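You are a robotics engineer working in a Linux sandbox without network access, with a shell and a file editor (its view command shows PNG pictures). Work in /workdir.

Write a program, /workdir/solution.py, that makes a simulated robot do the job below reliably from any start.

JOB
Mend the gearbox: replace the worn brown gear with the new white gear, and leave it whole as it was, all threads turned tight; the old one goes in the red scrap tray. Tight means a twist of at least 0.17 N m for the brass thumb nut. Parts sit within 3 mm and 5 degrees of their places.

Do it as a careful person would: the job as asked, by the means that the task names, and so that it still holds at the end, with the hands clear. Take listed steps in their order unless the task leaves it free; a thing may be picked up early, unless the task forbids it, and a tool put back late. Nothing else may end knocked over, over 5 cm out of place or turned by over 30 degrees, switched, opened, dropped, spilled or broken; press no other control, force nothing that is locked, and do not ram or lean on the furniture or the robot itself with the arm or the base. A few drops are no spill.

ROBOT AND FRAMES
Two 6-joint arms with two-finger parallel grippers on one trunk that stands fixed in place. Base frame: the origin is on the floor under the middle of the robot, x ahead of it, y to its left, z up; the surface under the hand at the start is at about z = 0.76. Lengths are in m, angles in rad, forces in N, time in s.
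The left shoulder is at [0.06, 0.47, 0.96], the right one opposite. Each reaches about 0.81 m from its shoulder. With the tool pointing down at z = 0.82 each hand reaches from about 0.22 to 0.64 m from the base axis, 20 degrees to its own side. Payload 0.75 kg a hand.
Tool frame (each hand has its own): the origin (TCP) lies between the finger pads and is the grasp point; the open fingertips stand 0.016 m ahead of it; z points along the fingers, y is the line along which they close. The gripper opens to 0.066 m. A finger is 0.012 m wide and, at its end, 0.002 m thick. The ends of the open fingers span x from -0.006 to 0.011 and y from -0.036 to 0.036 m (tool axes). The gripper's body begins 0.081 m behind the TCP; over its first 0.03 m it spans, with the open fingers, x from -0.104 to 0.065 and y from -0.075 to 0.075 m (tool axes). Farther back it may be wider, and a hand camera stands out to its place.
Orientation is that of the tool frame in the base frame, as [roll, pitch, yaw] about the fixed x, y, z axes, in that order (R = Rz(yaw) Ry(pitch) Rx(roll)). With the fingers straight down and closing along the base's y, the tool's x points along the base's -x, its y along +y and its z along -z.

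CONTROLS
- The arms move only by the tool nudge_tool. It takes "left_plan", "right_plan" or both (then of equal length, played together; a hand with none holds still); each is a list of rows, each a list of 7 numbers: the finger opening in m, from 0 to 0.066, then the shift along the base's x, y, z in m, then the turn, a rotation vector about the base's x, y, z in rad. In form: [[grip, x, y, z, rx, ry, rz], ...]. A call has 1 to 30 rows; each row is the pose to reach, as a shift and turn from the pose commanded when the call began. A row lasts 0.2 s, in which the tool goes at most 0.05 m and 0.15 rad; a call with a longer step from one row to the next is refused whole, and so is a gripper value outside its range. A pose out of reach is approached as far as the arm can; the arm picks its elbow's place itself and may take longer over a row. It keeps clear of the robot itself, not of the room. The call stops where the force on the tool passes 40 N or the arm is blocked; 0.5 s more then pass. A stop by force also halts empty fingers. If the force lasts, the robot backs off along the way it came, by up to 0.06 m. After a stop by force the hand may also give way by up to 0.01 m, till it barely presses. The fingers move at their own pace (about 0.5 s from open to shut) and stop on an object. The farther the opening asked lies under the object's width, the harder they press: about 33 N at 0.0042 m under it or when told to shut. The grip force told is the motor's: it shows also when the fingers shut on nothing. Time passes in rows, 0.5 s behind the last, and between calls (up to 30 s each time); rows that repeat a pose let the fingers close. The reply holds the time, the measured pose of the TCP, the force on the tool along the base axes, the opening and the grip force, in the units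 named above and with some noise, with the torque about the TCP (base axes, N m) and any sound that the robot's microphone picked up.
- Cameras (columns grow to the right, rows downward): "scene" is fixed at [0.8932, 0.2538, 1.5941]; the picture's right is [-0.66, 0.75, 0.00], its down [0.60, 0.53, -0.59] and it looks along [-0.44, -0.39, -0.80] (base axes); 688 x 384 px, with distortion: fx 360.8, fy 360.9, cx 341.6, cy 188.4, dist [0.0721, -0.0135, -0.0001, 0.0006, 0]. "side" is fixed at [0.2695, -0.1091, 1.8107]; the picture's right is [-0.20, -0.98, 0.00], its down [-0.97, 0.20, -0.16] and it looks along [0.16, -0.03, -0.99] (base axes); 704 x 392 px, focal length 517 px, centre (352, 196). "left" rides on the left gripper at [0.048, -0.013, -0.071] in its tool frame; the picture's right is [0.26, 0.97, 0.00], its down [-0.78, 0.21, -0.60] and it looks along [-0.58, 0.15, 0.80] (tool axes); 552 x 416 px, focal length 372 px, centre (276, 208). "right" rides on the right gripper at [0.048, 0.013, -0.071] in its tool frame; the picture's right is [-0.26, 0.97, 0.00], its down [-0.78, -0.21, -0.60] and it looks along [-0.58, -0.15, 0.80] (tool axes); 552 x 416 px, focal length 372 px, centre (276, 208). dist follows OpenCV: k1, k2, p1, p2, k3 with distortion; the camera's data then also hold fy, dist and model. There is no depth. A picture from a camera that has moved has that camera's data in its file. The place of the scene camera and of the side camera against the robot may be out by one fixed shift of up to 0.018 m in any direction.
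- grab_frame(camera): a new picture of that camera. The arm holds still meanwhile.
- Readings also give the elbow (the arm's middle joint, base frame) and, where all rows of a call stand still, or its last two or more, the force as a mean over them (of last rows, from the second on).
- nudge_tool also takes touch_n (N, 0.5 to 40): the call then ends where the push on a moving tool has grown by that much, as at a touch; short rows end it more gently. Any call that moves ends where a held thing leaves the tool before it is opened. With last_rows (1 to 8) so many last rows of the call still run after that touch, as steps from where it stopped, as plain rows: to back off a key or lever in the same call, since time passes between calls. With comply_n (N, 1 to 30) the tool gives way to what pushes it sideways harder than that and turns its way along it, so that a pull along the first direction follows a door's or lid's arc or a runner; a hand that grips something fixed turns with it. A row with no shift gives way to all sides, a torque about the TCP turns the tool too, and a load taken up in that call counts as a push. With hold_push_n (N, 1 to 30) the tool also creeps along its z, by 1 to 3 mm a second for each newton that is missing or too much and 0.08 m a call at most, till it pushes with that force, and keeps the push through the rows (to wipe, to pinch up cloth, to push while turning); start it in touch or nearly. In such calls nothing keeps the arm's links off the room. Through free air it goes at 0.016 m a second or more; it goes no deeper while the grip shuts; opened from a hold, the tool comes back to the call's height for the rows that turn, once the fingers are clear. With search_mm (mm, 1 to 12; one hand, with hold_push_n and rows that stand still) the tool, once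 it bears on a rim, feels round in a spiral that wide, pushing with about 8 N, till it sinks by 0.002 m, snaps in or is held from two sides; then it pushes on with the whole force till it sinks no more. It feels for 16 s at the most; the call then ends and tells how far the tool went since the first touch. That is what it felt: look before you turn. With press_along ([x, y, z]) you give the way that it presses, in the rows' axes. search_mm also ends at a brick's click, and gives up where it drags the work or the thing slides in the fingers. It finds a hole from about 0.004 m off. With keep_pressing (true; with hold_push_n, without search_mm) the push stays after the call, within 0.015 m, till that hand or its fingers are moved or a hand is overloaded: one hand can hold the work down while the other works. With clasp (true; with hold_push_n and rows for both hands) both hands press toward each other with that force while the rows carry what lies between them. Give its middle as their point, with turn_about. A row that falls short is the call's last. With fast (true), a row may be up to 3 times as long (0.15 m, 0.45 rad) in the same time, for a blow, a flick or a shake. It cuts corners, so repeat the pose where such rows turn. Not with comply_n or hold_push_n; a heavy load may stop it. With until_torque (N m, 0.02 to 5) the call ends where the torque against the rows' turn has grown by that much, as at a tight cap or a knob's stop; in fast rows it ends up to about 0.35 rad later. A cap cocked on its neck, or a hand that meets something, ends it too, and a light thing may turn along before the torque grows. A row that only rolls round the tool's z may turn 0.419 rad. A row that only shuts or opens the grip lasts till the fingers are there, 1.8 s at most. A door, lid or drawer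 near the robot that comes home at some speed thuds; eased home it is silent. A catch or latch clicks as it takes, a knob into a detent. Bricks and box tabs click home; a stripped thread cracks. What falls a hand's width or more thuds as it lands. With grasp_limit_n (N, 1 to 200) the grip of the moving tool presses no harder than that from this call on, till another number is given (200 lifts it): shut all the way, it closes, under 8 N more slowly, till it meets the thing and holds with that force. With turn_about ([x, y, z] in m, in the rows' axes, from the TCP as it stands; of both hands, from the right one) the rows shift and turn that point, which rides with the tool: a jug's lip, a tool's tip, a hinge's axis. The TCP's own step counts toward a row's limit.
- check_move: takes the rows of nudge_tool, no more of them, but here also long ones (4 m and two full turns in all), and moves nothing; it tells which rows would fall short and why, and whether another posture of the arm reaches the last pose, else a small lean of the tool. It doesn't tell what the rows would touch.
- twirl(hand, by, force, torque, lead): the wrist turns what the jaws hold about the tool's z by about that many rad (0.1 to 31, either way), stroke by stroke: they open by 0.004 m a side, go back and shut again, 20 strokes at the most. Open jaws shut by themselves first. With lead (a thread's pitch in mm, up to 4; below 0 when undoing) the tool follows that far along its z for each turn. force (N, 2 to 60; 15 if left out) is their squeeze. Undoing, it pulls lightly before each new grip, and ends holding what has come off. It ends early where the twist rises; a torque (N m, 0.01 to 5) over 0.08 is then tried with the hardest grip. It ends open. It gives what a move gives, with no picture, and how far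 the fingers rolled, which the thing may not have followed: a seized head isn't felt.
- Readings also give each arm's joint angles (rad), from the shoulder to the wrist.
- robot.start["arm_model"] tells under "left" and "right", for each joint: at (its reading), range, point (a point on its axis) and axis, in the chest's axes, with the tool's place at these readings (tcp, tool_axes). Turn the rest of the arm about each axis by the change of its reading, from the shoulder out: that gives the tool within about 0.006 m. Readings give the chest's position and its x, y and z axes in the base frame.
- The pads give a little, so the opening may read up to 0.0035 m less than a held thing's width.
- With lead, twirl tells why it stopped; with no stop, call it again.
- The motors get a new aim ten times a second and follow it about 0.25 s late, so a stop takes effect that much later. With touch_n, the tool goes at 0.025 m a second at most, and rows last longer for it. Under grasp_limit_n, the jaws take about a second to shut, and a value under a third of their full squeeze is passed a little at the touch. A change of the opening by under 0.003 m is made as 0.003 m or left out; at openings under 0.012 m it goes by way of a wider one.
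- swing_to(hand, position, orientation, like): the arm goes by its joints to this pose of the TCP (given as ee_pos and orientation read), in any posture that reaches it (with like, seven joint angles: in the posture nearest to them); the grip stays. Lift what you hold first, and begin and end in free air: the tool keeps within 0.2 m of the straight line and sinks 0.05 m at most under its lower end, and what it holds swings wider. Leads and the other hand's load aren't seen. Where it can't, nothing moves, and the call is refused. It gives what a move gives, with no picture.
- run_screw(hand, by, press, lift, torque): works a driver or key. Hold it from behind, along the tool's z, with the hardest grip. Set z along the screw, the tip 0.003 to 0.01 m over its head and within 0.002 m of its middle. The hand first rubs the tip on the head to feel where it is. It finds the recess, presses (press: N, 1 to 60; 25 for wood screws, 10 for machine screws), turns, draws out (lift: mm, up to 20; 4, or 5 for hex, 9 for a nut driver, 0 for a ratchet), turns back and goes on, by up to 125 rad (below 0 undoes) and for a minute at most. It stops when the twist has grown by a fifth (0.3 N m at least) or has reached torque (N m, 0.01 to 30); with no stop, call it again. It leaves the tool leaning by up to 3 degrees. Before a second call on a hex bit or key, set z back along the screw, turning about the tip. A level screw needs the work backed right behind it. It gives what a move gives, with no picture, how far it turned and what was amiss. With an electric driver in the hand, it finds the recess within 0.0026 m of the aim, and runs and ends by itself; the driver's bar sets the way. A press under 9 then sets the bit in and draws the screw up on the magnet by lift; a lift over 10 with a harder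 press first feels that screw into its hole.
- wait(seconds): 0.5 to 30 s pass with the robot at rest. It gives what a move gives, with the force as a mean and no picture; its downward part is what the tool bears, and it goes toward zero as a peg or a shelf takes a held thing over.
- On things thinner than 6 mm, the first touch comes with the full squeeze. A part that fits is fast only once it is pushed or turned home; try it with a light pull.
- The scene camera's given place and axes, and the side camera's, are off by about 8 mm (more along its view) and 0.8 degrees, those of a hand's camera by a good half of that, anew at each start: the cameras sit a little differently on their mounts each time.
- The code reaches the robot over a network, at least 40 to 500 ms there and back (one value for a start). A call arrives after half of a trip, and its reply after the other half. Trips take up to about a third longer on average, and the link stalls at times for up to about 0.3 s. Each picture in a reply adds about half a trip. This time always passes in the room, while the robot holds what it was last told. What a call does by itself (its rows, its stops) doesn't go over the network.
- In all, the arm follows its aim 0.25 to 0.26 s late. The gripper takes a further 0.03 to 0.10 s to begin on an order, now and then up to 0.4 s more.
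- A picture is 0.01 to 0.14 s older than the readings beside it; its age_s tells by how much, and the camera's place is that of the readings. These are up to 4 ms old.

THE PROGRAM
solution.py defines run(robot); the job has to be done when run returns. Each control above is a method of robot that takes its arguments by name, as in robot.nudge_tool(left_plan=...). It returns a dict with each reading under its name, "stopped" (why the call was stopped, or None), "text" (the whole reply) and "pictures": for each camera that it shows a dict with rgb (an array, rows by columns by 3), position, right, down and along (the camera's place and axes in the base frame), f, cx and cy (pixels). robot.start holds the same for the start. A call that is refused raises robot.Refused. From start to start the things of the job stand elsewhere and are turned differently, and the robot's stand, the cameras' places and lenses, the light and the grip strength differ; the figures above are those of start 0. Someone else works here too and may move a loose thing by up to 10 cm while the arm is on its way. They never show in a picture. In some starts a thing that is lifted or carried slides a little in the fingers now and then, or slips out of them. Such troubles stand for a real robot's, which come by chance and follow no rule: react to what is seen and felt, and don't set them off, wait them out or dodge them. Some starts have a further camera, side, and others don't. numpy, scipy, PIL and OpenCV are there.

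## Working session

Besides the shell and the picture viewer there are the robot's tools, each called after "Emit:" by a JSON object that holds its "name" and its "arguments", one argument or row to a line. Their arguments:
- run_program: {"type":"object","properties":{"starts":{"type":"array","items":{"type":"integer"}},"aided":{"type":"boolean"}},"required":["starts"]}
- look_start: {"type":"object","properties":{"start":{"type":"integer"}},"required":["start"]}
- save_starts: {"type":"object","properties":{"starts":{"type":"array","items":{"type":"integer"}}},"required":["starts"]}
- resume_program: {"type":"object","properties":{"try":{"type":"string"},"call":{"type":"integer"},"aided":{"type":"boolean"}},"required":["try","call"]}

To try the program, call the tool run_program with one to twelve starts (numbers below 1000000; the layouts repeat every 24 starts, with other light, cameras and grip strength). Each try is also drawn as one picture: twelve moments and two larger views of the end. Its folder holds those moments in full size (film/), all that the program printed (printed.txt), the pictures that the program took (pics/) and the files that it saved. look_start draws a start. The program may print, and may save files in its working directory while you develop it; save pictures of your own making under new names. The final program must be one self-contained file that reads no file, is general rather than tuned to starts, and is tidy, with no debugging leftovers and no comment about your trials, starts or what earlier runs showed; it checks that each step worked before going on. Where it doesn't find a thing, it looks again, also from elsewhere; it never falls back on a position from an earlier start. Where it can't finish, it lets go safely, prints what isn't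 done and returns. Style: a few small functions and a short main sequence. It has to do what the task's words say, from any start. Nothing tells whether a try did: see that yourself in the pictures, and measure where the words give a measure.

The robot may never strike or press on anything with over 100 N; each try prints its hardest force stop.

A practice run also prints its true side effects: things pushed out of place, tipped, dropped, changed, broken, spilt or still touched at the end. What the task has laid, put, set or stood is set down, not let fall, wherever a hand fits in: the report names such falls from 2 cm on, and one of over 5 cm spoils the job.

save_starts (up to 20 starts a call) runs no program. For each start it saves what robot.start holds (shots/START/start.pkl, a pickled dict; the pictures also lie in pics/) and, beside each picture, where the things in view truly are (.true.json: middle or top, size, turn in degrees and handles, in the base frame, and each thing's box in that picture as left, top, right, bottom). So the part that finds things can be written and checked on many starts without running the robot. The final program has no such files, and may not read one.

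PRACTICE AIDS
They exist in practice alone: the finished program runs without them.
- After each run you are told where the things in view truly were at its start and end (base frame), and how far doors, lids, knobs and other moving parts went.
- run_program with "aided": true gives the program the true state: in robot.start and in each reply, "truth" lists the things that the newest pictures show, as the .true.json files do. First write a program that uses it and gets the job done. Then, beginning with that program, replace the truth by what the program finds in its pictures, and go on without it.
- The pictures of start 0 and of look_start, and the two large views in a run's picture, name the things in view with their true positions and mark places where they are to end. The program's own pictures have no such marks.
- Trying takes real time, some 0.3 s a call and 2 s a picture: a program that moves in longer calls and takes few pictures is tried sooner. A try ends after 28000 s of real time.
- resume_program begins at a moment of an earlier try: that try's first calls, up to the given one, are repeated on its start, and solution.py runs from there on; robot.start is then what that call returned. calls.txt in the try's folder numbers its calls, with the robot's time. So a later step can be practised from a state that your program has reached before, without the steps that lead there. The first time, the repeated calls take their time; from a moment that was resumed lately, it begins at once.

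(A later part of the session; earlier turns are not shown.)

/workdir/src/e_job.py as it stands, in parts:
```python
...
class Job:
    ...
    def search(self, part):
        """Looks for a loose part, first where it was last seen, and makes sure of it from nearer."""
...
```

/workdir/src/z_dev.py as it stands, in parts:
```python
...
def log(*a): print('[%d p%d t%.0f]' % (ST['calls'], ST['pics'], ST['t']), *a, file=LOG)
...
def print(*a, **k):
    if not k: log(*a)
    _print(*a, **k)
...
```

```bash
cd /workdir; sed -n 1,330p src/e_job.py
```

```text
# ---------------------------------------------------------------- the job

SWEEP = 5.39  # the longest roll of the wrist
TIGHT = 0.17
ON_PIN = np.array([1 * MM, 1 * MM, 5 * MM, 0.003, 0.003, 0.05])
HELD = np.array([2 * MM] * 3 + [0.004, 0.004, 0.05])
BODY = np.array([(x, y, -81) for x in (-104, 65) for y in (-75, 75)] + [(65, 0, -62)]) * MM  # the gripper's corners
SLIDES = np.array([shift(x * MM, 0, z * MM) for x in range(-12, 13) for z in range(-12, 13)])


class Job:
    """The steps of the repair. One hand does the work; the other only brings things within its reach."""

    def __init__(self, robot):
        self.hands = [Hand(robot, "right"), Hand(robot, "left")]
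        self.hands[0].other, self.hands[1].other = self.hands[::-1]
        self.box = Gearbox()
        self.chart = self.tray = None
        self.refused, self.blocked = robot.Refused, []

    @property
    def hand(self):
        return self.hands[0]

    def prepare(self):
        """Finds the gearbox, gives the work to the nearer hand and charts the table."""
        for hand in self.hands:
            hand.swing(hand.facing((0.3, 0.52 * hand.sign, 1.03)))
            hand.mount = hand.find_fingers(hand.look())[0]
        find_gearbox(self.hands, self.box)
        self.hands.sort(key=lambda hand: self.farthest_nut(hand, self.box.pose))
        calibrate(self.hand, self.box)
        self.chart = survey(self.hand, self.box)
        self.tray = red_square(self.chart, self.chart.wood())
        if self.tray is None:
            self.tray = find_tray(self.hand, self.box, self.chart.wood(), apply(self.box.pose, (0.12, -0.15, -0.086)))

    # ------------------------------------------------------------ choosing places and grips

    def farthest_nut(self, hand, frame):
        return max(hand.radius(apply(frame, (nut.x, 0, 0))) for nut in self.box.nuts)

    def effort(self, hand, target):
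        """How awkward a pose of the tool is, and whether the gripper's body comes near anything."""
        ridge = apply(inv(target), self.box.ridge())
        body = (ridge[:, 2] < -0.07) & (abs(ridge[:, 0] + 0.02) < 0.1) & (abs(ridge[:, 1]) < 0.09)
        x, y, z = untwist(inv(hand.facing(target[:3, 3])) @ target)[3:]
        lean = np.pi - tilt(target)
        return (40 * max(0, hand.stretch(target) - 0.545) + 0.15 * abs(z) + 0.5 * lean + 5 * body.any()
                + 200 * max(0, TABLE + 0.03 - apply(target, BODY)[:, 2].min())
                + 6 * max(0, lean - 0.4) * (hand is not self.hand))

    def attitude(self, part):
        """The roll and the least lean with which the hand can move a part all along its pin."""
        top = self.box.on_pin(part, 0.02 if part.shape is NUT else 0.038)
        roll = wrap(heading(self.hand.facing(top[:3, 3]) @ DOWN) - heading(top))
        if part.shape is not NUT:
            roll = np.pi * (abs(roll) > np.pi / 2)  # the jaws go across the gearbox
        return roll, min(np.arange(-0.5, 0.01, 0.01),
                         key=lambda lean: 100 * max(0, self.hand.stretch(top @ part.grasp(roll, lean)) - REACH) - lean)

    def tool_on(self, part, z):
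        """The tool's pose that grips a part at this height on its pin."""
        return self.box.on_pin(part, z) @ part.grasp(*self.attitude(part))

    def laying(self, hand, part, hold, place):
        """The easiest pose of the tool that sets a part down as nearly upright as may be, after its cost."""
        pitch = np.arctan2(hold[0, 2], -hold[2, 2])
        targets = []
        for give in {0.0} if abs(pitch) < 0.5 else {pitch - lean for lean in np.arange(-0.8, 0.81, 0.08)} | {0.0}:
            frame = inv(hold) @ turn(y=-give)
            middle = apply(frame @ hold, (0, 0, part.top / 2))
            low = min(part.bottom(frame @ hold), lowest_tip(frame, hand.width) + 0.5 * MM)
            if frame[2, 2] < -0.68:
                targets += [shift(*place) @ turn(z=a) @ shift(*-middle[:2], -low) @ frame for a in ROUND]
        return hand.easiest(targets, lambda target: self.effort(hand, target) + 3 * tilt(target @ hold))

    def pains(self, hand, part):
        """A cost for poses of the tool: the effort, and how much of the open fingers would touch other things."""
        solids = self.box.solids() + [planes @ inv(other.pose) for other in self.box.loose(part)
                                      for planes in other.shape.solids]
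        solids += [prism(circle(14), 0, 25) @ shift(*-self.tray[:2] - np.array(wall) * MM, -TABLE) for wall in circle(60)]
        cuts = np.linspace(FINGER[1], FINGER[2], 14)
        points = finger_points(part.opening, cuts).reshape(-1, 3)

        def cost(target):
            near = np.c_[apply(target, points), np.ones(len(points))]
            return self.effort(hand, target) + 0.3 * sum((near @ planes.T < 4 * MM).all(1).sum() for planes in solids)

        return cost

    def off_limits(self, points, margin):
        """Which places are on or beside the plate or the tray."""
        local = apply(inv(self.box.pose), points)[..., :2] / MM
        return ((abs(local - [77, 16]) < np.array([153, 60]) + margin / MM).all(-1)
                | (norm(points[..., :2] - self.tray[:2], axis=-1) < 0.065 + margin))

    def free_spot(self, part, helper=None):
        """A bare place on the table where a part can be set down and picked up again."""
        points, hand = self.chart.points, self.hand
        mask = self.chart.bare() & ~self.off_limits(points, 0.005)
        for other in self.box.loose(part):
            mask &= norm(points[..., :2] - other.pose[:2, 3], axis=-1) > (0.07 if other.shape is COVER else 0.025)
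        for place in self.blocked:
            mask &= norm(points[..., :2] - place[:2], axis=-1) > 0.03
        spare = self.chart.room(mask) - (0.07 if part.shape is COVER else 0.025)
        ridge = norm(points[..., None, :2] - self.box.ridge()[:, :2], axis=-1).min(-1)
        cost = (30 * np.maximum(0, 0.008 - spare) - 3 * np.minimum(spare, 0.03) + 5 * np.maximum(0, 0.15 - ridge)
                + 10 * np.maximum(0, abs(hand.radius(points) - 0.39) - 0.13) + 0.3 * ridge)
        if helper:
            cost += 4 * np.maximum(0, helper.radius(points) - 0.54)
        return points.reshape(-1, 3)[cost.argmin()]

    # ------------------------------------------------------------ looking

    def inspect(self, unsure=None):
        """Makes sure where the gearbox is, from well above it."""
        hand, box = self.hand, self.box
        hand.opening = 0.066
        view = hand.look_at(box.pose[:3, 3], 0.2)
        found, share = view.track(box.shape(unsure), box.pose, UPRIGHT, 80)
        if share > (0.45 if norm(gap(box.pose, found)[:3]) < 5 * MM else 0.58):
            box.stand_at(found)
        else:
            find_gearbox([hand], box, [box.pose[:3, 3]])

    def sighted(self, view, unsure=None):
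        if not sight(view, self.box, unsure):
            raise Setback("the gearbox is not where it was")
        return self.box.pose

    def check_hold(self, hand, view):
        """Measures how the held part sits in the fingers, tells whether it could, and screens the part off."""
        shape, guess = hand.part.shape, hand.tool @ hand.hold
        found, share = view.fit(shape, guess, HELD, (4, 3, 2, 2))
        merit = share + 0.06
        for angle in sorted(np.arange(-13, 14) * 0.06, key=abs) if share < 0.8 else ():
            if abs(angle) > 0.37 and share > 0.55:
                break
            guesses = hand.tool @ SLIDES @ shift(z=0.012) @ turn(y=angle) @ shift(z=-0.012) @ hand.hold
            fit = view.fit(shape, view.choose(shape, guesses)[0], HELD, (4, 3, 2, 2))
            if fit[1] - 0.3 * min(abs(angle), 0.4) > merit:
                (found, share), merit = fit, fit[1] - 0.3 * min(abs(angle), 0.4)
        if share > 0.45:
            hand.hold = inv(hand.tool) @ found
        local = inv(hand.mount) @ hand.hold
        view.blinds = view.blinds + [planes @ inv(local) - [0, 0, 0, 2.5 * MM] for planes in shape.solids]
        return share > 0.45

    def on_its_pin(self, part, view, heights):
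        """Looks for a part on its pin near these heights, and notes how high it is."""
        sight(view, self.box, part)
        seat = self.box.on_pin(part, 0)
        slack = ON_PIN * [2, 1, 1, 1, 10, 1] if part.shape is COVER else ON_PIN
        found, share = view.match(part.shape, [seat @ shift(z=z) for z in heights], 4, slack)
        place = apply(inv(seat), found[:3, 3])
        log("   ON PIN", part.name, place / MM, "%.2f tilt %.1f" % (share, np.degrees(tilt(found))))
        if share < (0.6 if part.shape is COVER else 0.5) or norm(place[:2]) > 3 * MM:
            return False
        part.z = apply(inv(seat) @ found, (0.045 * (part.shape is COVER), 0, 0))[2]  # a cover may hang at this end
        return True

    def locate(self, part):
        """Finds out where a part has got to."""
        hand = self.hand
        if part.fitted:
            part.pose = self.box.on_pin(part, part.z)
        part.fitted = True
        with suppress(Unfinished):  # a fallen cover may hide the gearbox
            self.inspect(part)
        hand.travel(shift(z=0.07 if part.shape is COVER else 0.03) @ self.tool_on(part, 0.02))
        part.fitted = self.on_its_pin(part, hand.look(), np.arange(part.seat, part.tip, 3 * MM))
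        if not part.fitted:
            self.stage(part)

    def search(self, part):
        """Looks for a loose part, first where it was last seen, and makes sure of it from nearer."""
        places = [] if part.pose is None else around(at_height(part.pose, TABLE)[:3, 3], 0.1)
        places += sorted(((x, y, TABLE) for x in (0.33, 0.47) for y in np.arange(-0.64, 0.7, 0.16)),
                         key=lambda place: norm(place - apply(self.box.pose, (-0.2, -0.05, 0))))
        for place in places:
            hand = nearest(self.hands, place) if self.hand.radius(place) > 0.6 else self.hand
            hand.opening, pains = part.opening, self.pains(hand, part)
            first, share = spot_part(hand.look_at(place, 0.27), self.box, part)
            if share > 0.4:
                distance = min((0.15, 0.2, 0.25)[part.shape is COVER:],
                               key=lambda far: 10 * far + pains(hand.viewpoint(first[:3, 3], far - 0.02)))
                found, again = spot_part(hand.look_at(first[:3, 3], distance), self.box, part)
                if again > max(0.38, 0.95 - share) and norm(found[:2, 3] - first[:2, 3]) < 0.04:
                    part.pose = found
                    return
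        raise Setback(f"the {part.name} can't be found")

    # ------------------------------------------------------------ taking and laying down

    def close_in(self, hand, part, measure, target):
        """Brings the open fingers around a part; measure(view) gives the pose wanted."""
        hand.opening = part.opening
        hand.travel(target @ shift(z=-0.05))
        self.descend(hand, part, measure, target)

    def descend(self, hand, part, measure, target):
        hover = shift(z=-0.022)
        if part.shape is NUT and part.fitted:
            hand.swing(target @ shift(z=-0.05))
        target = hand.servo(measure(hand.look()) @ hover, lambda: measure(hand.look()) @ hover, 1.5 * MM, 3 * MM)
        target = target @ inv(hover)
        for leeway in np.array([2, 3, 4]) * MM:
            hand.line(target)
            miss = gap(hand.tool, target)
            if norm(miss[:2]) < leeway + 1 * MM and -leeway < miss[2] < leeway + 1.5 * MM:
                return
            if miss[2] < -8 * MM:
                break
        raise Setback(f"the fingers don't get around the {part.name}")

    def seize(self, hand, part, found):
        """Shuts the fingers, which sets the part's axis square between them."""
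        hand.grip(0)
        if not -3 * MM < hand.width - part.width < (0.024 if part.tumbled else 3 * MM):
            raise Setback(f"the fingers missed the {part.name}")
        hold = inv(hand.tool) @ found
        square = np.cross(hold[:3, 2], hold[:3, 2] * [1, 0, 1])
        hold[:3, :3] = turn(*square)[:3, :3] @ hold[:3, :3]
        hold[1, 3] = 0
        hand.part, hand.hold = part, hold
        self.check_hold(hand, hand.look())

    def let_go(self, hand):
        part, part.pose = hand.part, hand.tool @ hand.hold
        hand.part = None
        hand.grip(min(0.066, part.opening + (0 if part.fitted else 0.01)))
        return part

    def pick(self, hand, part, target, slack):
        def measure(view):
            found, share = view.track(part.shape, part.pose, slack, 50)
            if share < 0.45:
                raise Setback(f"the {part.name} is not where it was")
            part.pose = level(found) if slack is UPRIGHT else found
            spin = 0 if part.shape is COVER else heading(inv(planned) @ part.pose)
            return part.pose @ turn(z=-spin) @ inv(planned) @ target

        planned = part.pose
        self.close_in(hand, part, measure, target)
        self.seize(hand, part, part.pose)
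        hand.line(shift(z=0.02) @ hand.tool)

    def set_down(self, hand, place):
        """Lowers the held part until it bears on something, lets it go, and tells whether it stands upright."""
        part, above = hand.part, 0.001 if hand is self.hand else 0.008
        hand.travel(shift(z=0.028) @ self.laying(hand, part, hand.hold, place)[1])
        self.check_hold(hand, hand.look())
        target = shift(z=above) @ self.laying(hand, part, hand.hold, place)[1]
        hand.line(target)
        for _ in range(5):
            before = hand.tool[2, 3]
            hand.press(1)
            if hand.tool[2, 3] > before - 4 * MM:
                break
        if hand.tool[2, 3] > target[2, 3] + 0.006:
            self.blocked.append(place)
            raise Setback(f"something is in the {part.name}'s way")
        self.let_go(hand)
        hand.line(hand.tool @ shift(z=-0.04))
        found, share = hand.look().track(part.shape, level(part.pose))
        upright = share > 0.45 and tilt(part.pose) < 0.15
        part.pose = level(found if upright else part.pose)
        return upright

    def handy(self, part):
        place = part.pose[:3, 3]
        return tilt(part.pose) < 0.15 and self.hand.radius(place) < 0.535 and not self.off_limits(place, 0.012)

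    def stage(self, part):
        """Finds a loose part and moves it, in several goes if it has tumbled, till it stands handy."""
        for _ in range(6):
            self.search(part)
            if self.handy(part):
                return
            options = []
            for hand in self.hands:
                spot, pains = self.free_spot(part, None if hand is self.hand else hand), self.pains(hand, part)
                for lean in np.arange(-3.1, 3.11, 0.1) if part.tumbled else np.arange(-0.6, 0.61, 0.15):
                    if part.grips(lean):
                        cost, target = hand.easiest(part.grips(lean), pains)
                        end = self.laying(hand, part, inv(target) @ part.pose, spot)[0]
                        options.append((cost + end + abs(lean) * (not part.tumbled), hand, target, spot))
            cost, hand, target, spot = min(options, key=lambda option: option[0], default=(np.inf, None, None, None))
            log("   PLAN %.2f" % cost, hand and hand.side, "tilt %.0f" % np.degrees(tilt(part.pose)), hand and np.degrees(np.pi - tilt(target)), hand and np.degrees(hand.inverse(target)))
            if cost > 16:
                raise Setback(f"the fingers can't get at the {part.name}")
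            self.pick(hand, part, target, FREE)
            if self.set_down(hand, spot) and self.handy(part):
                return
        raise Setback(f"the {part.name} doesn't stand up")

    def fetch(self, part):
        """Gets a part into the working hand, from the gearbox or from the table."""
        if part.fitted:
            self.unscrew(part) if part.shape is NUT else self.pull_off(part)
            return
        roll, lean = self.attitude(part)
        deeper = shift(z=-2.5 * MM * (part.shape is NUT))
        targets = [part.pose @ deeper @ part.grasp(a, lean) for a in ([roll] if part.shape is COVER else ROUND)]
        self.pick(self.hand, part, self.hand.easiest(targets, self.pains(self.hand, part))[1], UPRIGHT)

    # ------------------------------------------------------------ taking apart

    def close_in_on_pin(self, part):
        def measure(view):
            self.sighted(view, None if part.z == part.seat else part)
            return self.tool_on(part, part.z)

        self.inspect(part)
        self.close_in(self.hand, part, measure, self.tool_on(part, part.z))

    def pull_off(self, part):
        hand = self.hand
        self.close_in_on_pin(part)
        self.seize(hand, part, self.box.on_pin(part, part.z))
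        part.fitted, part.pose = False, self.box.on_pin(part, part.z)
        for _ in range(3):
            hand.line(self.over_pin(part, 0.038))
            if self.height(part) > 0.033:
                return
        raise Setback(f"the {part.name} doesn't come off")
```

```bash
cd /workdir; sed -n 330,580p src/e_job.py; cat src/z_dev.py; cat build.py
```

```text
    def centre_on(self, nut, roll):
        """Measures a nut's height, rolls the open fingers about it and brings them back if they have strayed."""
        def measure(view):
            if not self.on_its_pin(nut, view, nut.z + np.array([0, -1.5, 1.5]) * MM):
                raise Setback("the thumb nut is not on its stud")
            return self.tool_on(nut, nut.z)

        hand = self.hand
        hand.grip(nut.opening)
        for _ in range(3):
            if hand.axis is not None:
                hand.relax()
                hand.roll_to(0)
                target = measure(hand.look()) @ turn(z=roll)
                hand.roll_to(roll)
                for _ in range(3):
                    miss = gap(hand.tool, target)
                    log("   NUT %.2f" % (nut.z / MM), miss[:3] / MM, np.degrees(miss[3:]))
                    if norm(miss[:2]) < 3 * MM and abs(miss[2]) < 3 * MM:
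                        return
                    if norm(miss[:2]) > 7 * MM:
                        break
                    hand.line(target)
                    hand.relax()
            hand.line(shift(z=0.025) @ hand.tool)
            self.descend(hand, nut, measure, self.tool_on(nut, nut.z))
        raise Setback("the fingers don't get around the thumb nut")

    def stroke(self, angle, squeeze, pace=0.415, **options):
        """Grips and turns; tells whether the twist ended the turn."""
        hand, rows = self.hand, self.hand.rolling(angle, pace)
        stop = hand.send([STILL] + rows + rows[-1:] * 2, [0] * (len(rows) + 3), grasp_limit_n=squeeze, **options)
        return "torque grew" in (stop or "")

    def unscrew(self, nut):
        self.close_in_on_pin(nut)
        self.centre_on(nut, 0.55)
        self.stroke(-1.1, 200, 0.2)
        for _ in range(14):
            self.centre_on(nut, SWEEP / 2)
            self.stroke(-SWEEP, 15)
            if nut.z > 4.8 * MM and self.lift_nut(nut):
                return
        raise Setback("the thumb nut doesn't come off")

    def lift_nut(self, nut):
        """Tries with a light pull whether the gripped nut is free, and takes it off if so."""
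        hand, start = self.hand, self.hand.tool
        hand.grip(0)
        for rise in (0.008, 0.014):
            hand.line(shift(z=rise) @ start)
            if hand.tool[2, 3] < start[2, 3] + rise - 0.004:
                return False
        self.seize(hand, nut, hand.tool @ inv(start) @ self.box.on_pin(nut, 6.4 * MM))
        nut.fitted, nut.pose = False, level(hand.tool @ hand.hold)
        return True

    def take_off(self, part):
        if part.fitted:
            self.fetch(part)
            self.set_down(self.hand, self.free_spot(part))

    def in_tray(self, part):
        self.hand.opening = 0.066
        self.tray = find_tray(self.hand, self.box, self.chart.wood(), self.tray)
        return not part.fitted and norm(part.pose[:2, 3] - self.tray[:2]) < 0.04

    def scrap(self, part):
        if not self.in_tray(part):
            self.fetch(part)
            self.set_down(self.hand, np.r_[self.tray[:2], TABLE + 0.004])
            if not self.in_tray(part):
                raise Setback("the worn gear is not in the tray")

    # ------------------------------------------------------------ putting together

    def over_pin(self, part, z):
        """The tool's pose that has the held part on its pin's axis, at a height in the gearbox."""
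        frame, hold = self.box.on_pin(part, z), self.hand.hold
        if part.shape is not COVER:
            frame = frame @ turn(z=heading(self.tool_on(part, z)) - heading(frame @ inv(hold)))
        return frame @ inv(hold)

    def height(self, part):
        return (inv(self.box.pose) @ self.hand.tool @ self.hand.hold)[2, 3]

    def thread_on(self, part):
        """Gets the held part's bore over the tip of its pin."""
        hand, hover = self.hand, part.tip + 3.5 * MM

        def measure():
            view = hand.look()
            if not self.check_hold(hand, view) or apply(hand.hold, (0, 0, part.top))[2] > 11.5 * MM:
                raise Setback(f"the {part.name} sits badly in the fingers")
            if part.shape is not COVER:
                self.sighted(view)
            return self.over_pin(part, hover)

        hand.travel(hand.raised(self.over_pin(part, 0.05)))
        for _ in range(3):
            hand.settle(shift(z=0.012) @ measure())
            hand.servo(measure(), measure, 0.6 * MM, 1.5 * MM, again=True)
            hand.line(self.over_pin(part, part.tip - 7 * MM), step=0.002)
            if self.height(part) > part.tip - 2.5 * MM:
                hand.send([STILL] * 2, hold_push_n=5, search_mm=5)
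            off = norm(gap(hand.tool, self.over_pin(part, 0))[:2])
            if self.height(part) < part.tip - 2.5 * MM and off < 3 * MM:
                return
            hand.line(self.over_pin(part, part.tip + 0.018))
        raise Setback(f"the {part.name} doesn't go on")

    def press_home(self, part):
        """Lowers the held part onto its seat. A gear is turned a little till its teeth mesh, and
        the cover is drawn away from the motor, whose sleeve would catch its rim."""
        for k, wiggle in enumerate((0, 0.06, -0.06, 0.12)):
            target = self.over_pin(part, part.seat - 2 * MM)
            if part.shape is COVER:
                seat = self.box.on_pin(part, part.seat)
                target = seat @ shift(-(2 + k) * MM) @ turn(y=0.015 * (k + 1)) @ inv(seat) @ target
                self.hand.line(shift(z=0.014) @ target)
            self.hand.line(target @ turn(z=0 if part.shape is COVER else wiggle))
            if self.height(part) < part.seat + (4.5 if part.shape is KNOB else 2) * MM:
                return
        raise Setback(f"the {part.name} doesn't go home")

    def snapped(self):
        return "snap" in self.hand.heard.rpartition("pop")[2]

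    def snap_on(self):
        for force in (22, 26, 30):
            if not self.snapped():
                self.hand.press(force, 10)
                self.hand.press(1, 6)
        if not self.snapped():
            raise Setback("the knob doesn't snap on")

    def screw_on(self, nut):
        before = np.inf
        for _ in range(14):
            self.centre_on(nut, -SWEEP / 2)
            if nut.z < 2.4 * MM:
                return self.tighten(nut)
            push = dict(hold_push_n=2, press_along=[0, 0, -1]) if nut.z > max(5 * MM, before - 0.3 * MM) else {}
            before = nut.z
            self.stroke(SWEEP, 15, **push)
        raise Setback("the thumb nut doesn't run down")

    def tighten(self, nut):
        """Turns with the hardest grip until more than a tight nut's twist has stopped the wrist twice, then nips up."""
        stops = 0
        for _ in range(18):
            angle, pace, torque = ((2.6, 0.1, 1.15), (0.7, 0.05, 1.15), (0.3, 0.04, 1.7))[stops]
            self.centre_on(nut, -angle / 2)
            stopped = self.stroke(angle, 200, pace, until_torque=torque * TIGHT)
            log("   TIGHTEN", stops, stopped, "%.2f" % (self.hand.roll + angle / 2))
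            if stops == 2:
                return self.hand.grip(nut.opening)
            stops += stopped
        raise Setback("the thumb nut doesn't get tight")

    def put_on(self, part):
        hand = self.hand
        if part.fitted:
            self.close_in_on_pin(part)
            if part.shape is not NUT:
                self.seize(hand, part, self.box.on_pin(part, part.z))
        else:
            if part.shape is COVER:
                hand.travel(hand.raised(self.tool_on(part, 0.03)))
                self.sighted(hand.look())
            self.fetch(part)
            self.thread_on(part)
        if part.shape is not NUT:
            self.press_home(part)
        if part.shape is KNOB:
            self.snap_on()
        part.fitted = True
        if hand.part:
            part.z = self.height(part)
            self.let_go(hand)
        if part.shape is NUT:
            self.screw_on(part)
        hand.line(shift(z=0.04) @ hand.tool)
        if not self.on_its_pin(part, hand.look(), [part.seat]) or part.z > part.seat + (3.5 if part.shape is GEAR else 2.4) * MM:
            raise Setback(f"the {part.name} is not in its place")
        part.z = part.seat

    def withdraw(self):
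        for hand in self.hands:
            hand.rest()

    # ------------------------------------------------------------ when things go wrong

    def free_hands(self):
        """Lays down what the hands hold and takes them up from the work."""
        for hand in self.hands:
            if hand.part and hand.width < hand.part.width - 5 * MM:
                self.let_go(hand)
            if hand.part:
                hand.line(shift(z=0.02) @ hand.tool)
                hand.line(hand.raised(hand.tool))
                hand.part.fitted = False
                self.set_down(hand, self.free_spot(hand.part, None if hand is self.hand else hand))
            elif not hand.resting:
                hand.grip(min(0.066, max(0.036, hand.width + 0.01)))
                hand.line(shift(z=0.04) @ hand.tool)

    def attempt(self, step, *parts):
        """Does a step; after a setback it clears up, finds the part anew and has another go."""
        for go in range(6):
            try:
                if go:
                    self.free_hands()
                    for part in parts if step != self.stage else ():
                        self.locate(part)
                return step(*parts)
            except (Setback, self.refused) as trouble:
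                reason = str(trouble)
                print(f"Setback: {reason}")
        raise Unfinished(reason)

    def give_up(self):
        for step in (self.free_hands, self.withdraw):
            try:
                step()
            except (Setback, self.refused) as trouble:
                print(f"Setback: {trouble}")


def steps(job):
    box = job.box
    off = [box.knob, *box.nuts, box.cover, box.collar]
    return ([(job.prepare,), (job.stage, box.new)]
            + [(job.take_off, part) for part in off] + [(job.scrap, box.worn)]
            + [(job.put_on, part) for part in [box.new] + off[::-1]] + [(job.withdraw,)])


def run(robot):
    job = Job(robot)
    to_do = steps(job)
    try:
        while to_do:
            job.attempt(*to_do[0])
            to_do.pop(0)
        print("The gearbox is mended.")
    except Unfinished as reason:
        names = [" ".join([step.__name__.replace("_", " ")] + [part.name for part in parts]) for step, *parts in to_do]
        print(f"Stopped because {reason}. Not done: {', '.join(names)}.")
        job.give_up()


# ================= DEV WRAPPER =================
import pickle, time, traceback, sys, base64
np.set_printoptions(precision=2, suppress=True, linewidth=170)
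LOG = open('log.txt', 'w', buffering=1)
ST = dict(calls=0, pics=0, t=0.0, job=None, truth=None)
def log(*a): print('[%d p%d t%.0f]' % (ST['calls'], ST['pics'], ST['t']), *a, file=LOG)
_print = print
def print(*a, **k):
    if not k: log(*a)
    _print(*a, **k)
class Spy:
    def __init__(s, robot): s.robot = robot; s.start = robot.start; s.Refused = robot.Refused
    def __getattr__(s, name):
        def call(**kw):
            r = getattr(s.robot, name)(**kw); ST['calls'] += 1; ST['t'] = r.get('time', ST['t'])
            if name == 'grab_frame': ST['truth'] = r.get('truth')
            if r.get('stopped'): log('      STOP', r['stopped'][:150])
            snd = [l for l in r.get('text', '').split('\n') if 'sound' in l or 'heard' in l]
            if snd: log('      SOUND', snd, [(k, v) for k, v in r.items() if 'heard' in k or 'sound' in k])
            return r
        return call
def state(h):
    job = ST['job']; T = h.tool; inbox = job.box.pose is not None and norm(T[:2, 3] - job.box.pose[:2, 3]) < .075
    L = inv(job.box.pose) @ T if inbox else T
    return '%s %s %s z%s F%s w%.1f' % (h.side[0], 'G' if inbox else 'W', np.round(L[:3, 3] * 1000, 1), np.round(np.degrees(L[:2, 2]), 1), h.reading('force'), h.width * 1000)
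def trace(cls, name, show):
    f = getattr(cls, name)
    def g(s, *a, **k):
        r = f(s, *a, **k); m = show(s, r, *a, **k)
        if m: log(m)
        return r
    setattr(cls, name, g)
for n in ('line', 'settle'): trace(Hand, n, lambda s, r, T, *a, n=n, **k: '    %s miss %s %s' % (n, np.round(-gap(s.tool, T)[:3] * 1000, 1), state(s)))
trace(Hand, 'grip', lambda s, r, *a, **k: '    grip ' + state(s) + ' ff %.1f' % s.reading('finger_force'))
trace(Hand, 'send', lambda s, r, *a, **k: k and k != dict(grasp_limit_n=200) and '    send %s %s M%s q6 %.2f' % (k, state(s), s.reading('torque'), s.roll))
_check = Job.check_hold
def check_hold(s, h, v):
    DEPTH[0] += 1
    try: ok = _check(s, h, v)
    finally: DEPTH[0] -= 1
    b = v.blinds; v.blinds = b[:2]; v.fit(h.part.shape, h.tool @ h.hold, HELD / 10, (2,)); v.blinds = b
    return ok
Job.check_hold = check_hold
trace(Job, 'check_hold', lambda s, r, h, v: '    hold %s tilt %s' % (h.hold[:3, 3] * 1000, np.degrees(h.hold[:2, 2])))
trace(Job, 'free_spot', lambda s, r, part, *a: '  spot %s %s' % (part.name, r * 1000))
_look = Hand.look
def look(s):
    v = _look(s); ST['pics'] += 1; v.number = ST['pics']; v.marks = []
    job = ST['job']
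    pickle.dump(dict(rgb=cv2.imencode('.png', v.rgb)[1], f=v.focal, camera=v.camera, tool=s.tool, mount=s.mount, width=s.width, side=s.side, truth=ST['truth'],
                     box=job.box.pose, fitted=[p.fitted for p in job.box.parts], part=s.part and s.part.name, hold=s.hold, call=ST['calls'], reply={k: x for k, x in s.reply.items() if k not in ('pictures', 'text', 'truth')}), open('v%03d.pkl' % v.number, 'wb'))
    return v
Hand.look = look
MOVES = []
_line = Hand.line
def line(s, T, *a, **k):
    d = dict(side=s.side, q0=s.joints, f0=s.reading('force'), m0=s.reading('torque'), want=s.inverse(T), part=s.part and s.part.name, fitted=s.part and s.part.fitted, call=ST['calls'], model=s.model)
    r = _line(s, T, *a, **k); MOVES.append(dict(d, q1=s.joints, f1=s.reading('force'), m1=s.reading('torque'))); pickle.dump(MOVES, open('moves.pkl', 'wb'))
    return r
Hand.line = line
DEPTH = [0]
def shape_name(shape): return {id(globals()[k]): k for k in ('GEAR', 'COLLAR', 'NUT', 'KNOB', 'COVER')}.get(id(shape), 'box' if shape.posts else 'fingers')
def overlay(v, shape, P, share):
    if not hasattr(v, 'im'): v.im = cv2.resize(v.rgb[:, :, ::-1], None, fx=1.5, fy=1.5, interpolation=cv2.INTER_CUBIC); v.n = 0
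    for u in v.edges(shape, inv(v.camera) @ P)[1]: cv2.circle(v.im, tuple((((u + .5) * 1.5 - .5) * 16).astype(int)), 12, (0, 255, 0) if share > .55 else (255, 0, 255), -1, cv2.LINE_AA, 4)
    v.n += 1; cv2.putText(v.im, '%s %.2f' % (shape_name(shape), share), (5, 610 - 22 * v.n), 0, .7, (0, 255, 255), 2); cv2.imwrite('o%03d.jpg' % v.number, v.im)
def outer(name):
    f = getattr(View, name)
    def g(s, shape, *a, **k):
        DEPTH[0] += 1
        try: r = f(s, shape, *a, **k)
        finally: DEPTH[0] -= 1
        if not DEPTH[0]:
            overlay(s, shape, *r); log('      %s %s %.2f at %s tilt %.1f yaw %.1f' % (name, shape_name(shape), r[1], np.round(r[0][:3, 3] * 1000, 1), np.degrees(tilt(r[0])), np.degrees(heading(r[0]))))
        return r
    setattr(View, name, g)
for n in ('fit', 'match', 'track'): outer(n)
_spot = spot_part
def spot_part(v, box, part):
    DEPTH[0] += 1
    try: r = _spot(v, box, part)
    finally: DEPTH[0] -= 1
    if r[0] is not None: overlay(v, part.shape, *r); log('      spot %s %.2f at %s tilt %.1f' % (part.name, r[1], np.round(r[0][:3, 3] * 1000, 1), np.degrees(tilt(r[0]))))
    return r
_sight = sight
def sight(v, box, unsure=None):
    DEPTH[0] += 1
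    try: r = _sight(v, box, unsure)
    finally: DEPTH[0] -= 1
    DEPTH[0] += 1; s = v.fit(box.shape(unsure), box.pose, UPRIGHT * [.01, .01, .01, 1, 1, .01], (2,))[1]; DEPTH[0] -= 1
    overlay(v, box.shape(unsure), box.pose, s); log('      track box %.2f at %s yaw %.1f %s' % (s, np.round(box.pose[:3, 3] * 1000, 1), np.degrees(heading(box.pose)), '' if r else 'UNSURE'))
    return r
_search = Job.search
def search(s, part):
    _search(s, part); log('   FOUND', part.name, part.pose[:3, 3] * 1000, 'tilt %.0f' % np.degrees(tilt(part.pose)), 'G', apply(inv(s.box.pose), part.pose[:3, 3]) * 1000)
Job.search = search
def chart_picture(job):
    c = job.chart
    with np.errstate(all='ignore'): im = np.nan_to_num(np.nanmedian(c.layers, 0)).clip(0, 255).astype(np.uint8)[:, :, ::-1].copy()
    for b in cv2.findContours(c.bare(), cv2.RETR_LIST, cv2.CHAIN_APPROX_NONE)[0]: im[b[:, 0, 1], b[:, 0, 0]] = (0, 255, 0)
    for P in [job.box.pose]: im[c.cell(apply(P, contour(PLATE, 0)[:, :3]))] = (255, 255, 0)
    for p in [p.pose[:3, 3] for p in job.box.parts if p.pose is not None and not p.fitted] + [job.tray]: cv2.circle(im, tuple(int(k) for k in c.cell(p)[::-1]), 4, (255, 0, 255), 1)
    cv2.imwrite('chart.png', im[::-1, ::-1])
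def dump(job, k):
    hs = [(h.robot, h.reply) for h in job.hands]
    def plain(o): return {a: b for a, b in o.__dict__.items() if a not in ('robot', 'reply', 'shape', 'part', 'other')}
    pickle.dump(dict(step=k, calls=ST['calls'], hands=[dict(plain(h), part=h.part and job.box.parts.index(h.part)) for h in job.hands], parts=[plain(p) for p in job.box.parts], box=job.box.pose,
                     job={a: b for a, b in job.__dict__.items() if a not in ('hands', 'box', 'chart', 'refused')}, chart=job.chart and job.chart.layers.astype(np.float16)), open('state%02d.pkl' % k, 'wb'))
def restore(robot, d):
    robot.start = dict(robot.start, arm_model={h['side']: h['model'] for h in d['hands']})
    job = Job(robot); job.hands.sort(key=lambda h: h.side != d['hands'][0]['side'])
    for p, x in zip(job.box.parts, d['parts']): p.pose, p.fitted, p.z = x['pose'], x['fitted'], x.get('z', p.z)
    for h, x in zip(job.hands, d['hands']): h.__dict__.update(x); h.part = None if x['part'] is None else job.box.parts[x['part']]
    job.box.stand_at(d['box']); job.__dict__.update(d['job'])
    if d['chart'] is not None: job.chart = Chart(); job.chart.layers = d['chart'].astype(np.float32)
    ST['calls'] = d['calls']
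    return job
def run(robot):
    import warnings; warnings.simplefilter('ignore'); cv2.setNumThreads(1)
    robot = Spy(robot); t0 = time.time()
    job = restore(robot, RESUME) if RESUME else Job(robot); ST['job'] = job
    try:
        for k, (step, *parts) in enumerate(steps(job)):
            if k < (RESUME['step'] if RESUME else 0): continue
            if k >= LAST: break
            dump(job, k); log('STEP', k, step.__name__, *[p.name for p in parts], 'real %.0f cpu %.0f' % (time.time() - t0, time.process_time()))
            (job.attempt if hasattr(job, 'attempt') else lambda f, *a: f(*a))(step, *parts)
            if job.chart: chart_picture(job)
            if k < 2: log('  offsets', np.degrees(job.hand.offsets), 'mount', job.hand.mount[:3, 3] * 1000, 'box', job.box.pose[:3, 3] * 1000, np.degrees(heading(job.box.pose)), 'tray', job.tray)
        print('DONE real %.0f' % (time.time() - t0))
    except Exception as e:
        log(traceback.format_exc()); print('FAILED in step', k, repr(e))
        if isinstance(e, Unfinished): job.give_up()
import sys,pickle,base64,zlib,glob,argparse
p=argparse.ArgumentParser(); p.add_argument('--final',action='store_true'); p.add_argument('--resume'); p.add_argument('--last',type=int,default=99); p.add_argument('--extra'); a=p.parse_args()
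src=''.join(open(f).read() for f in sorted(glob.glob('src/[a-y]_*.py')))
open('core.py','w').write(src)
if not a.final:
    src+=open('src/z_dev.py').read()+f'\nLAST={a.last}\nRESUME=None\n'
    if a.resume:
        raw=open(a.resume,'rb').read(); print('resume at call',pickle.loads(raw)['calls'])
        src+='import zlib\nRESUME=pickle.loads(zlib.decompress(base64.b64decode(%r)))\n'%base64.b64encode(zlib.compress(raw))
    if a.extra: src+=open(a.extra).read()
open('solution.py','w').write(src)
```

```bash
cd /workdir; cat lg.sh sb.sh; ls runs | tail -30; grep -n "doesn't go home" runs/*/log.txt | cut -c1-120 | tail -20
```

```text
#!/bin/bash
# lg.sh run from-pattern [lines]
sed -n "/$2/,\$p" runs/$1/log.txt | grep -v "fingers 0\|^  File\|^    [a-z~^(]\|Traceback" | cut -c1-165 | head -${3:-60}
#!/bin/bash
# sb.sh run n-th-setback lines-before lines-after
n=$(grep -n "Setback:\|FAILED" runs/$1/log.txt | grep -v run_path | sed -n "${2}p" | cut -d: -f1)
sed -n "$((n-${3:-14})),$((n+${4:-0}))p" runs/$1/log.txt | grep -v "^ \|Trace" | sed 's/  */ /g; s/ tilt / t/; s/ yaw / y/' | cut -c1-150
025_start17
025_start19
025_start20
025_start21
025_start22
025_start23
026_start100
026_start101
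026_start102
026_start103
026_start104
026_start105
026_start106
026_start107
026_start114
026_start120
026_start121
026_start122
027_start24
027_start25
027_start26
027_start27
027_start28
027_start29
027_start30
027_start31
027_start32
027_start33
027_start34
027_start35
runs/023_start5/log.txt:441:[402 p121 t795] Setback: the cover doesn't go home
runs/023_start5/log.txt:517:[464 p142 t968] Setback: the cover doesn't go home
runs/026_start120/log.txt:448:[420 p126 t765] Setback: the cover doesn't go home
runs/027_start30/log.txt:475:[438 p132 t865] Setback: the cover doesn't go home
```

```bash
cd /workdir; n=$(grep -n "cover doesn't go home" runs/027_start30/log.txt | head -1 | cut -d: -f1); sed -n "$((n-45)),$((n+50))p" runs/027_start30/log.txt | cut -c1-190
```

```text
[401 p120 t796]     line miss [-0.1  0.2 -0.8] r G [11.6 -0.2 42.2] z[-13.9   0.3] F[2.1 2.4 2.6] w18.8
[402 p120 t800]     line miss [-0.  -0.3  3.1] r G [12.1 -0.2  3.4] z[-14.2   0.2] F[4.4 2.5 9.6] w18.8
[403 p120 t801]     grip r G [13.4 -2.3 -3.6] z[-13.7  -0.6] F[-2.8 -2.   2. ] w35.8 ff 0.1
[404 p120 t805]     line miss [ 1.8  3.  -0.1] r G [10.7  0.  36.3] z[-13.9  -0.5] F[-0.5 -0.2 -4.8] w35.8
[405 p121 t805]       track box 0.78 at [466.1 -28.4 842.9] yaw -80.6 
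[405 p121 t805]       match COLLAR 0.77 at [467.1 -35.8 825.3] tilt 0.0 yaw -80.6
[405 p121 t805]    ON PIN collar [ -0.47  -0.19 -17.62] 0.77 tilt 0.0
[405 p121 t805] STEP 10 put_on cover real 1059 cpu 54
[407 p122 t807]       track box 0.80 at [466.3 -28.1 842.8] yaw -80.4 
[409 p123 t812]       track COVER 0.96 at [ 342.2 -428.7  758.6] tilt 0.1 yaw -149.6
[410 p123 t815]     settle miss [ 1.4 -0.8 -0.5] r W [ 335.5 -434.2  811. ] z[13.9  7.9] F[ 3.9 -0.7  1.7] w65.8
[411 p124 t815]       track COVER 0.97 at [ 342.3 -428.6  758.6] tilt 0.1 yaw -149.7
[412 p124 t818]     settle miss [ 0.2 -0.6  0.3] r W [ 334.4 -433.9  811.9] z[13.7  8. ] F[1.5 0.5 1.2] w65.8
[413 p125 t818]       track COVER 0.97 at [ 342.5 -428.8  758.7] tilt 0.1 yaw -149.6
[414 p125 t821]     line miss [ 0.1 -0.6  0.1] r W [ 339.7 -431.1  790.7] z[13.6  8. ] F[-4.7 -0.4  3.2] w65.8
[415 p125 t822]     grip r W [ 340.4 -430.5  790.5] z[13.6  8.2] F[-3.4 -0.7  3.3] w55.2 ff 33.2
[416 p126 t822]       fit COVER 0.81 at [ 342.7 -429.   759. ] tilt 0.5 yaw -149.1
[416 p126 t822]     hold [ 6.1   0.07 31.01] tilt [-15.63  -0.27]
[417 p126 t825]     line miss [ 1.3 -0.1  0.4] r W [ 341.7 -430.6  810.9] z[13.8  8.1] F[-1.5 -0.7 -6.5] w55.2
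[419 p127 t829]       fit COVER 0.93 at [474.2 -36.3 896.8] tilt 0.6 yaw -81.1
[419 p127 t829]     hold [ 5.45  0.   31.42] tilt [-15.87  -0.13]
[420 p127 t833]     settle miss [ 1.5 -1.8 -1.2] r G [13.5  1.1 48. ] z[-15.8   0.3] F[2.6 0.8 0.6] w55.2
[421 p128 t833]       fit COVER 0.95 at [469.2 -37.8 859.1] tilt 0.3 yaw -79.7
[421 p128 t833]     hold [ 5.5   0.03 31.43] tilt [-15.95  -0.21]
[422 p128 t836]     settle miss [-2.6  0.2 -0. ] r G [10.8 -2.6 37.2] z[-15.7  -0.1] F[-8.1 -7.5 -0.8] w55.2
[423 p129 t836]       fit COVER 0.93 at [464.9 -35.9 848.3] tilt 0.4 yaw -80.1
[423 p129 t836]     hold [ 5.51  0.05 31.42] tilt [-15.96  -0.24]
[424 p129 t839]     settle miss [-1.9 -0.2 -2. ] r G [11.3 -2.  35.2] z[-15.8  -0.1] F[-10.9  -8.9  -1.1] w55.2
[425 p130 t839]       fit COVER 0.93 at [465.6 -36.3 846.3] tilt 0.4 yaw -80.3
[425 p130 t839]     hold [ 5.5   0.03 31.44] tilt [-15.96  -0.2 ]
[426 p130 t843]     settle miss [ 2.8 -0.9  0.5] r G [12.8  2.6 37.7] z[-16.1   0.7] F[2.6 3.2 0.6] w55.2
[427 p131 t843]       fit COVER 0.94 at [470.7 -36.7 848.9] tilt 0.4 yaw -80.6
[427 p131 t843]     hold [ 5.51  0.04 31.42] tilt [-15.96  -0.22]
[428 p131 t846]     settle miss [-0.1  0.3  0.2] r G [11.2 -0.1 37.4] z[-16.1   0.5] F[1.5 2.1 0.7] w55.2
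[429 p132 t846]       fit COVER 0.95 at [467.6 -35.6 848.5] tilt 0.2 yaw -80.4
[429 p132 t846]     hold [ 5.51  0.06 31.42] tilt [-15.97  -0.26]
[430 p132 t849]     line miss [-0.9 -0.4 -3.1] r G [11.7 -1.1 23.6] z[-15.9   0. ] F[2.7 2.7 4.1] w55.2
[431 p132 t851]     line miss [ 0.7 -1.3  3.5] r G [11.3  0.4 17.2] z[-16.4   0.3] F[-0.1 -2.1  3.9] w55.2
[432 p132 t853]     line miss [ 0.9 -1.3  6.1] r G [11.3  0.6  5.8] z[-16.9   0.3] F[4.6 1.6 9.6] w55.2
[433 p132 t855]     line miss [ 0.9 -1.5 -5.2] r G [11.   0.5  8.4] z[-17.3   0.1] F[  0.6  -0.8 -11.1] w55.2
[434 p132 t857]     line miss [ 1.  -1.8  4. ] r G [11.3  0.6  3.6] z[-17.8   0.4] F[-1.8 -2.8  7.3] w55.2
[435 p132 t859]     line miss [ 1.1 -2.2 -4.1] r G [11.1  0.6  9.5] z[-18.1   0.3] F[ -1.6  -1.4 -10.9] w55.2
[436 p132 t861]     line miss [ 1.3 -2.5  4.4] r G [11.5  0.8  3.9] z[-18.6   0.5] F[ 1.  -2.1 11.5] w55.2
[437 p132 t863]     line miss [ 1.1 -2.6 -6.6] r G [11.   0.5  6.9] z[-18.6   0.1] F[ -9.4  -9.8 -12.1] w55.2
[438 p132 t865]     line miss [ 1.3 -3.1  5. ] r G [11.5  0.6  4.5] z[-19.3   0.2] F[-7.2 -9.1  8.1] w55.2
[438 p132 t865] Setback: the cover doesn't go home
[439 p132 t868]     line miss [  0.1   0.7 -11. ] r G [10.9  0.9 13.5] z[-19.2  -0.7] F[ -8.7  -8.6 -13.8] w55.2
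[440 p132 t873]     line miss [ 7.7  8.7 12.2] r G [  3.5   9.9 104.4] z[-20.8   1.1] F[-3.9 -3.2 -7. ] w55.2
[440 p132 t873]   spot cover [ 344. -428.  760.]
[442 p133 t878]       fit COVER 0.92 at [ 345.8 -428.9  816.3] tilt 3.1 yaw 163.9
[442 p133 t878]     hold [ 5.69  0.02 31.4 ] tilt [-16.57  -0.08]
[443 p133 t883]     line miss [-2.9 -0.2 -1.4] r W [ 338.5 -430.7  791.3] z[11.1 11.9] F[-7.   0.8  4.9] w55.2
[444 p133 t884]     send {'hold_push_n': 1, 'press_along': [0, 0, -1]} r W [ 338.7 -430.7  791.3] z[11.1 11.9] F[-5.7  1.6  3.3] w55.2 M[-0.01 -0.17 -0.08] q6 -1.39
[445 p133 t886]     grip r W [ 338.6 -430.8  791.2] z[11.1 11.9] F[-0.2 -0.4 -0.6] w66.0 ff 0.0
[446 p133 t890]     line miss [ 1.  -0.2 -1. ] r W [ 331.8 -439.4  828.6] z[11.1 12.3] F[ 2.8  0.8 -5.9] w66.0
[447 p134 t890]       track COVER 0.96 at [ 340.5 -427.9  758.5] tilt 0.2 yaw -135.4
[449 p135 t894]       track box 0.81 at [465.5 -28.7 843.2] tilt 0.1 yaw -80.3
[451 p136 t897]       track box 0.82 at [466.  -27.8 843.2] yaw -80.3 
[451 p136 t897]       match COVER 0.32 at [470.1 -34.7 818.7] tilt 0.4 yaw -80.2
[451 p136 t897]    ON PIN cover [ -0.59   2.84 -24.47] 0.32 tilt 0.4
[453 p137 t902]       spot cover 0.89 at [ 339.4 -427.   758.8] tilt 0.3
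[455 p138 t907]       spot cover 0.88 at [ 339.9 -427.6  758.4] tilt 0.4
[455 p138 t907]    FOUND cover [ 339.9  -427.58  758.43] tilt 0 G [ 372.72 -191.79  -84.78]
[457 p139 t913]       track box 0.77 at [466.2 -27.8 843.3] yaw -80.6 
[459 p140 t918]       track COVER 0.96 at [ 340.6 -428.3  758.9] tilt 0.3 yaw -135.4
[460 p140 t921]     settle miss [-1.  -0.   0.8] r W [ 332.9 -434.9  812.6] z[11.5 11.2] F[1.5 0.2 2.4] w66.0
[461 p141 t921]       track COVER 0.97 at [ 340.6 -428.2  758.6] tilt 0.1 yaw -135.4
[462 p141 t924]     line miss [ 1.2 -1.5 -0. ] r W [ 339.5 -431.9  790.4] z[11.2 11.1] F[-4.9 -0.5  4. ] w66.0
[463 p141 t926]     grip r W [ 340.4 -431.1  790.2] z[11.2 11.1] F[-6.  -1.   2.2] w55.2 ff 32.7
[464 p142 t926]       fit COVER 0.93 at [ 342.6 -428.9  758.7] tilt 0.2 yaw -135.1
[464 p142 t926]     hold [ 5.63 -0.02 31.18] tilt [-15.67  -0.12]
[465 p142 t928]     line miss [-0.9  0.2 -1.9] r W [ 339.5 -430.9  808.3] z[11.1 11.1] F[-1.9 -0.8 -7.6] w55.2
[467 p143 t932]       fit COVER 0.93 at [472.6 -40.4 897.5] tilt 0.1 yaw -81.2
[467 p143 t932]     hold [ 5.75  0.   31.24] tilt [-15.8   -0.15]
[468 p143 t936]     settle miss [ 2.  -2.5 -5.1] r G [13.9  1.4 44. ] z[-15.4  -0.5] F[-6.2 -6.3 -0.7] w55.2
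[469 p144 t936]       fit COVER 0.93 at [469.1 -38.4 855.7] tilt 0.9 yaw -80.1
[469 p144 t936]     hold [ 5.75  0.05 31.22] tilt [-15.82  -0.28]
[470 p144 t939]     settle miss [-0.7  0.8 -0.7] r G [10.1 -0.7 36.4] z[-15.8   0.1] F[-6.3 -6.3  0.2] w55.2
[471 p145 t939]       fit COVER 0.91 at [466.7 -34.8 848.1] tilt 0.2 yaw -80.5
[471 p145 t939]     hold [ 5.76  0.08 31.21] tilt [-15.83  -0.36]
[472 p145 t942]     settle miss [-0.3 -0.1 -1.6] r G [11.1 -0.4 35.5] z[-15.8   0.5] F[5.3 4.1 1.7] w55.2
[473 p146 t942]       fit COVER 0.94 at [467.3 -35.7 847.1] tilt 0.0 yaw -80.7
[473 p146 t942]     hold [ 5.77  0.09 31.21] tilt [-15.84  -0.4 ]
[474 p146 t945]     line miss [-0.8 -0.7 -1.7] r G [11.6 -1.1 24.9] z[-15.6   0.3] F[-1.8 -1.7  2.4] w55.2
[475 p146 t947]     line miss [ 0.5 -1.7 -1.1] r G [11.3  0.  12.4] z[-16.3   0.3] F[3.4 2.1 2.8] w55.2
[476 p146 t949]     line miss [ 1.  -1.6  2.5] r G [11.2  0.6  2. ] z[-16.8   0.1] F[3.4 2.  9.8] w55.2
[477 p146 t952]     grip r G [11.5 -0.3  2.4] z[-16.8  -0.1] F[-5.6 -4.9  0.4] w66.0 ff 0.0
[478 p146 t955]     line miss [ 1.4  2.6 -6.3] r G [ 9.2  1.5 36.1] z[-17.   -0.2] F[ 3.2  3.2 -5. ] w66.0
[479 p147 t955]       track box 0.61 at [466.  -28.1 843.2] yaw -80.5 
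[479 p147 t955]       match COVER 0.81 at [467.6 -35.8 813. ] tilt 0.1 yaw -80.2
[479 p147 t955]    ON PIN cover [ -0.15   0.3  -30.18] 0.81 tilt 0.1
[479 p147 t955] STEP 11 put_on thumb nut real 1231 cpu 61
[481 p148 t960]       track NUT 0.86 at [ 471.1 -387.6  760. ] tilt 0.4 yaw -0.0
[482 p148 t963]     settle miss [ 1.1 -1.5 -1.1] r W [ 462.5 -391.7  803.4] z[16.6  4.4] F[1.8 0.  2.3] w46.0
[483 p149 t963]       track NUT 0.72 at [ 471.4 -388.1  759.6] tilt 0.1 yaw -0.0
[484 p149 t966]     line miss [ 0.1 -0.7  0.2] r W [ 468.1 -389.7  783.2] z[16.4  4.3] F[-7.3 -1.9  2.5] w46.0
```

```bash
cd /workdir; cat /tmp/ed.py; python - <<'E'
import re,glob,numpy as np
F=[];M=[]
for f in glob.glob('runs/02[5-7]*/log.txt'):
    for l in open(f):
        m=re.search(r'settle miss \[(.*?)\].*F\[(.*?)\]',l)
        if m:
            a=np.array(m[1].split(),float); b=np.array(m[2].split(),float); F.append((np.linalg.norm(b),np.linalg.norm(a),f[5:-8],l[:14]))
F.sort(reverse=True); print(len(F), np.percentile([f[0] for f in F],[50,90,99,99.5]), np.percentile([f[1] for f in F],[50,90,99,99.5]))
for f in F[:40]: print('%.1f %.1f'%f[:2],*f[2:])
E
```

```text
def sub(f,a,b):
    f='/workdir/src/'+f; s=open(f).read(); assert s.count(a)==1,(f,a,s.count(a)); open(f,'w').write(s.replace(a,b))
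def block(f,start,end,new):
    f='/workdir/src/'+f; s=open(f).read(); assert s.count(start)==1,(start,s.count(start)); a=s.index(start); b=s.index(end,a+1) if end else len(s)
    open(f,'w').write(s[:a]+new+s[b:])
2000 [ 4.01372645  9.79529774 18.73846456 20.08126101] [2.28910463 5.2973578  8.29762014 9.29002893]
25.2 6.8 026_start106 [567 p175 t112
24.3 7.5 026_start106 [540 p164 t107
23.4 7.0 026_start106 [565 p174 t111
23.0 6.2 026_start106 [675 p219 t131
22.4 7.1 026_start106 [594 p186 t117
20.8 6.2 026_start106 [648 p208 t126
20.7 5.4 027_start32 [327 p98 t719]
20.7 1.0 026_start105 [555 p164 t101
20.4 6.3 026_start106 [673 p218 t130
20.1 5.0 026_start101 [74 p33 t149] 
20.1 5.0 027_start27 [506 p158 t106
19.8 5.1 027_start32 [381 p121 t842
19.8 5.5 027_start32 [329 p99 t723]
19.7 7.0 027_start30 [85 p35 t178] 
19.7 7.0 026_start106 [592 p185 t116
19.4 2.7 026_start101 [308 p86 t597]
19.3 2.2 025_start20 [519 p157 t102
19.3 6.4 026_start106 [621 p197 t121
19.0 12.1 027_start27 [243 p77 t529]
18.9 8.3 026_start106 [538 p163 t107
18.7 3.7 025_start15 [432 p134 t742
18.7 2.6 027_start29 [332 p99 t587]
18.5 7.3 027_start29 [256 p71 t456]
18.5 2.7 025_start13 [212 p62 t407]
18.4 6.8 026_start101 [411 p127 t790
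18.4 7.0 026_start106 [563 p173 t111
18.4 2.5 025_start20 [615 p173 t122
18.3 6.3 026_start106 [646 p207 t126
18.3 5.6 027_start32 [323 p96 t712]
18.1 4.8 027_start25 [588 p181 t100
18.0 4.3 026_start101 [470 p151 t897
17.8 3.8 025_start16 [764 p224 t130
17.7 5.6 025_start16 [62 p27 t106] 
17.7 5.2 026_start121 [665 p185 t116
17.6 3.0 026_start121 [343 p100 t572
17.5 6.7 026_start106 [619 p196 t121
17.5 3.3 025_start17 [390 p124 t701
17.3 2.2 026_start121 [60 p27 t104] 
17.3 6.3 027_start32 [350 p108 t772
17.2 7.0 026_start106 [590 p184 t116
```

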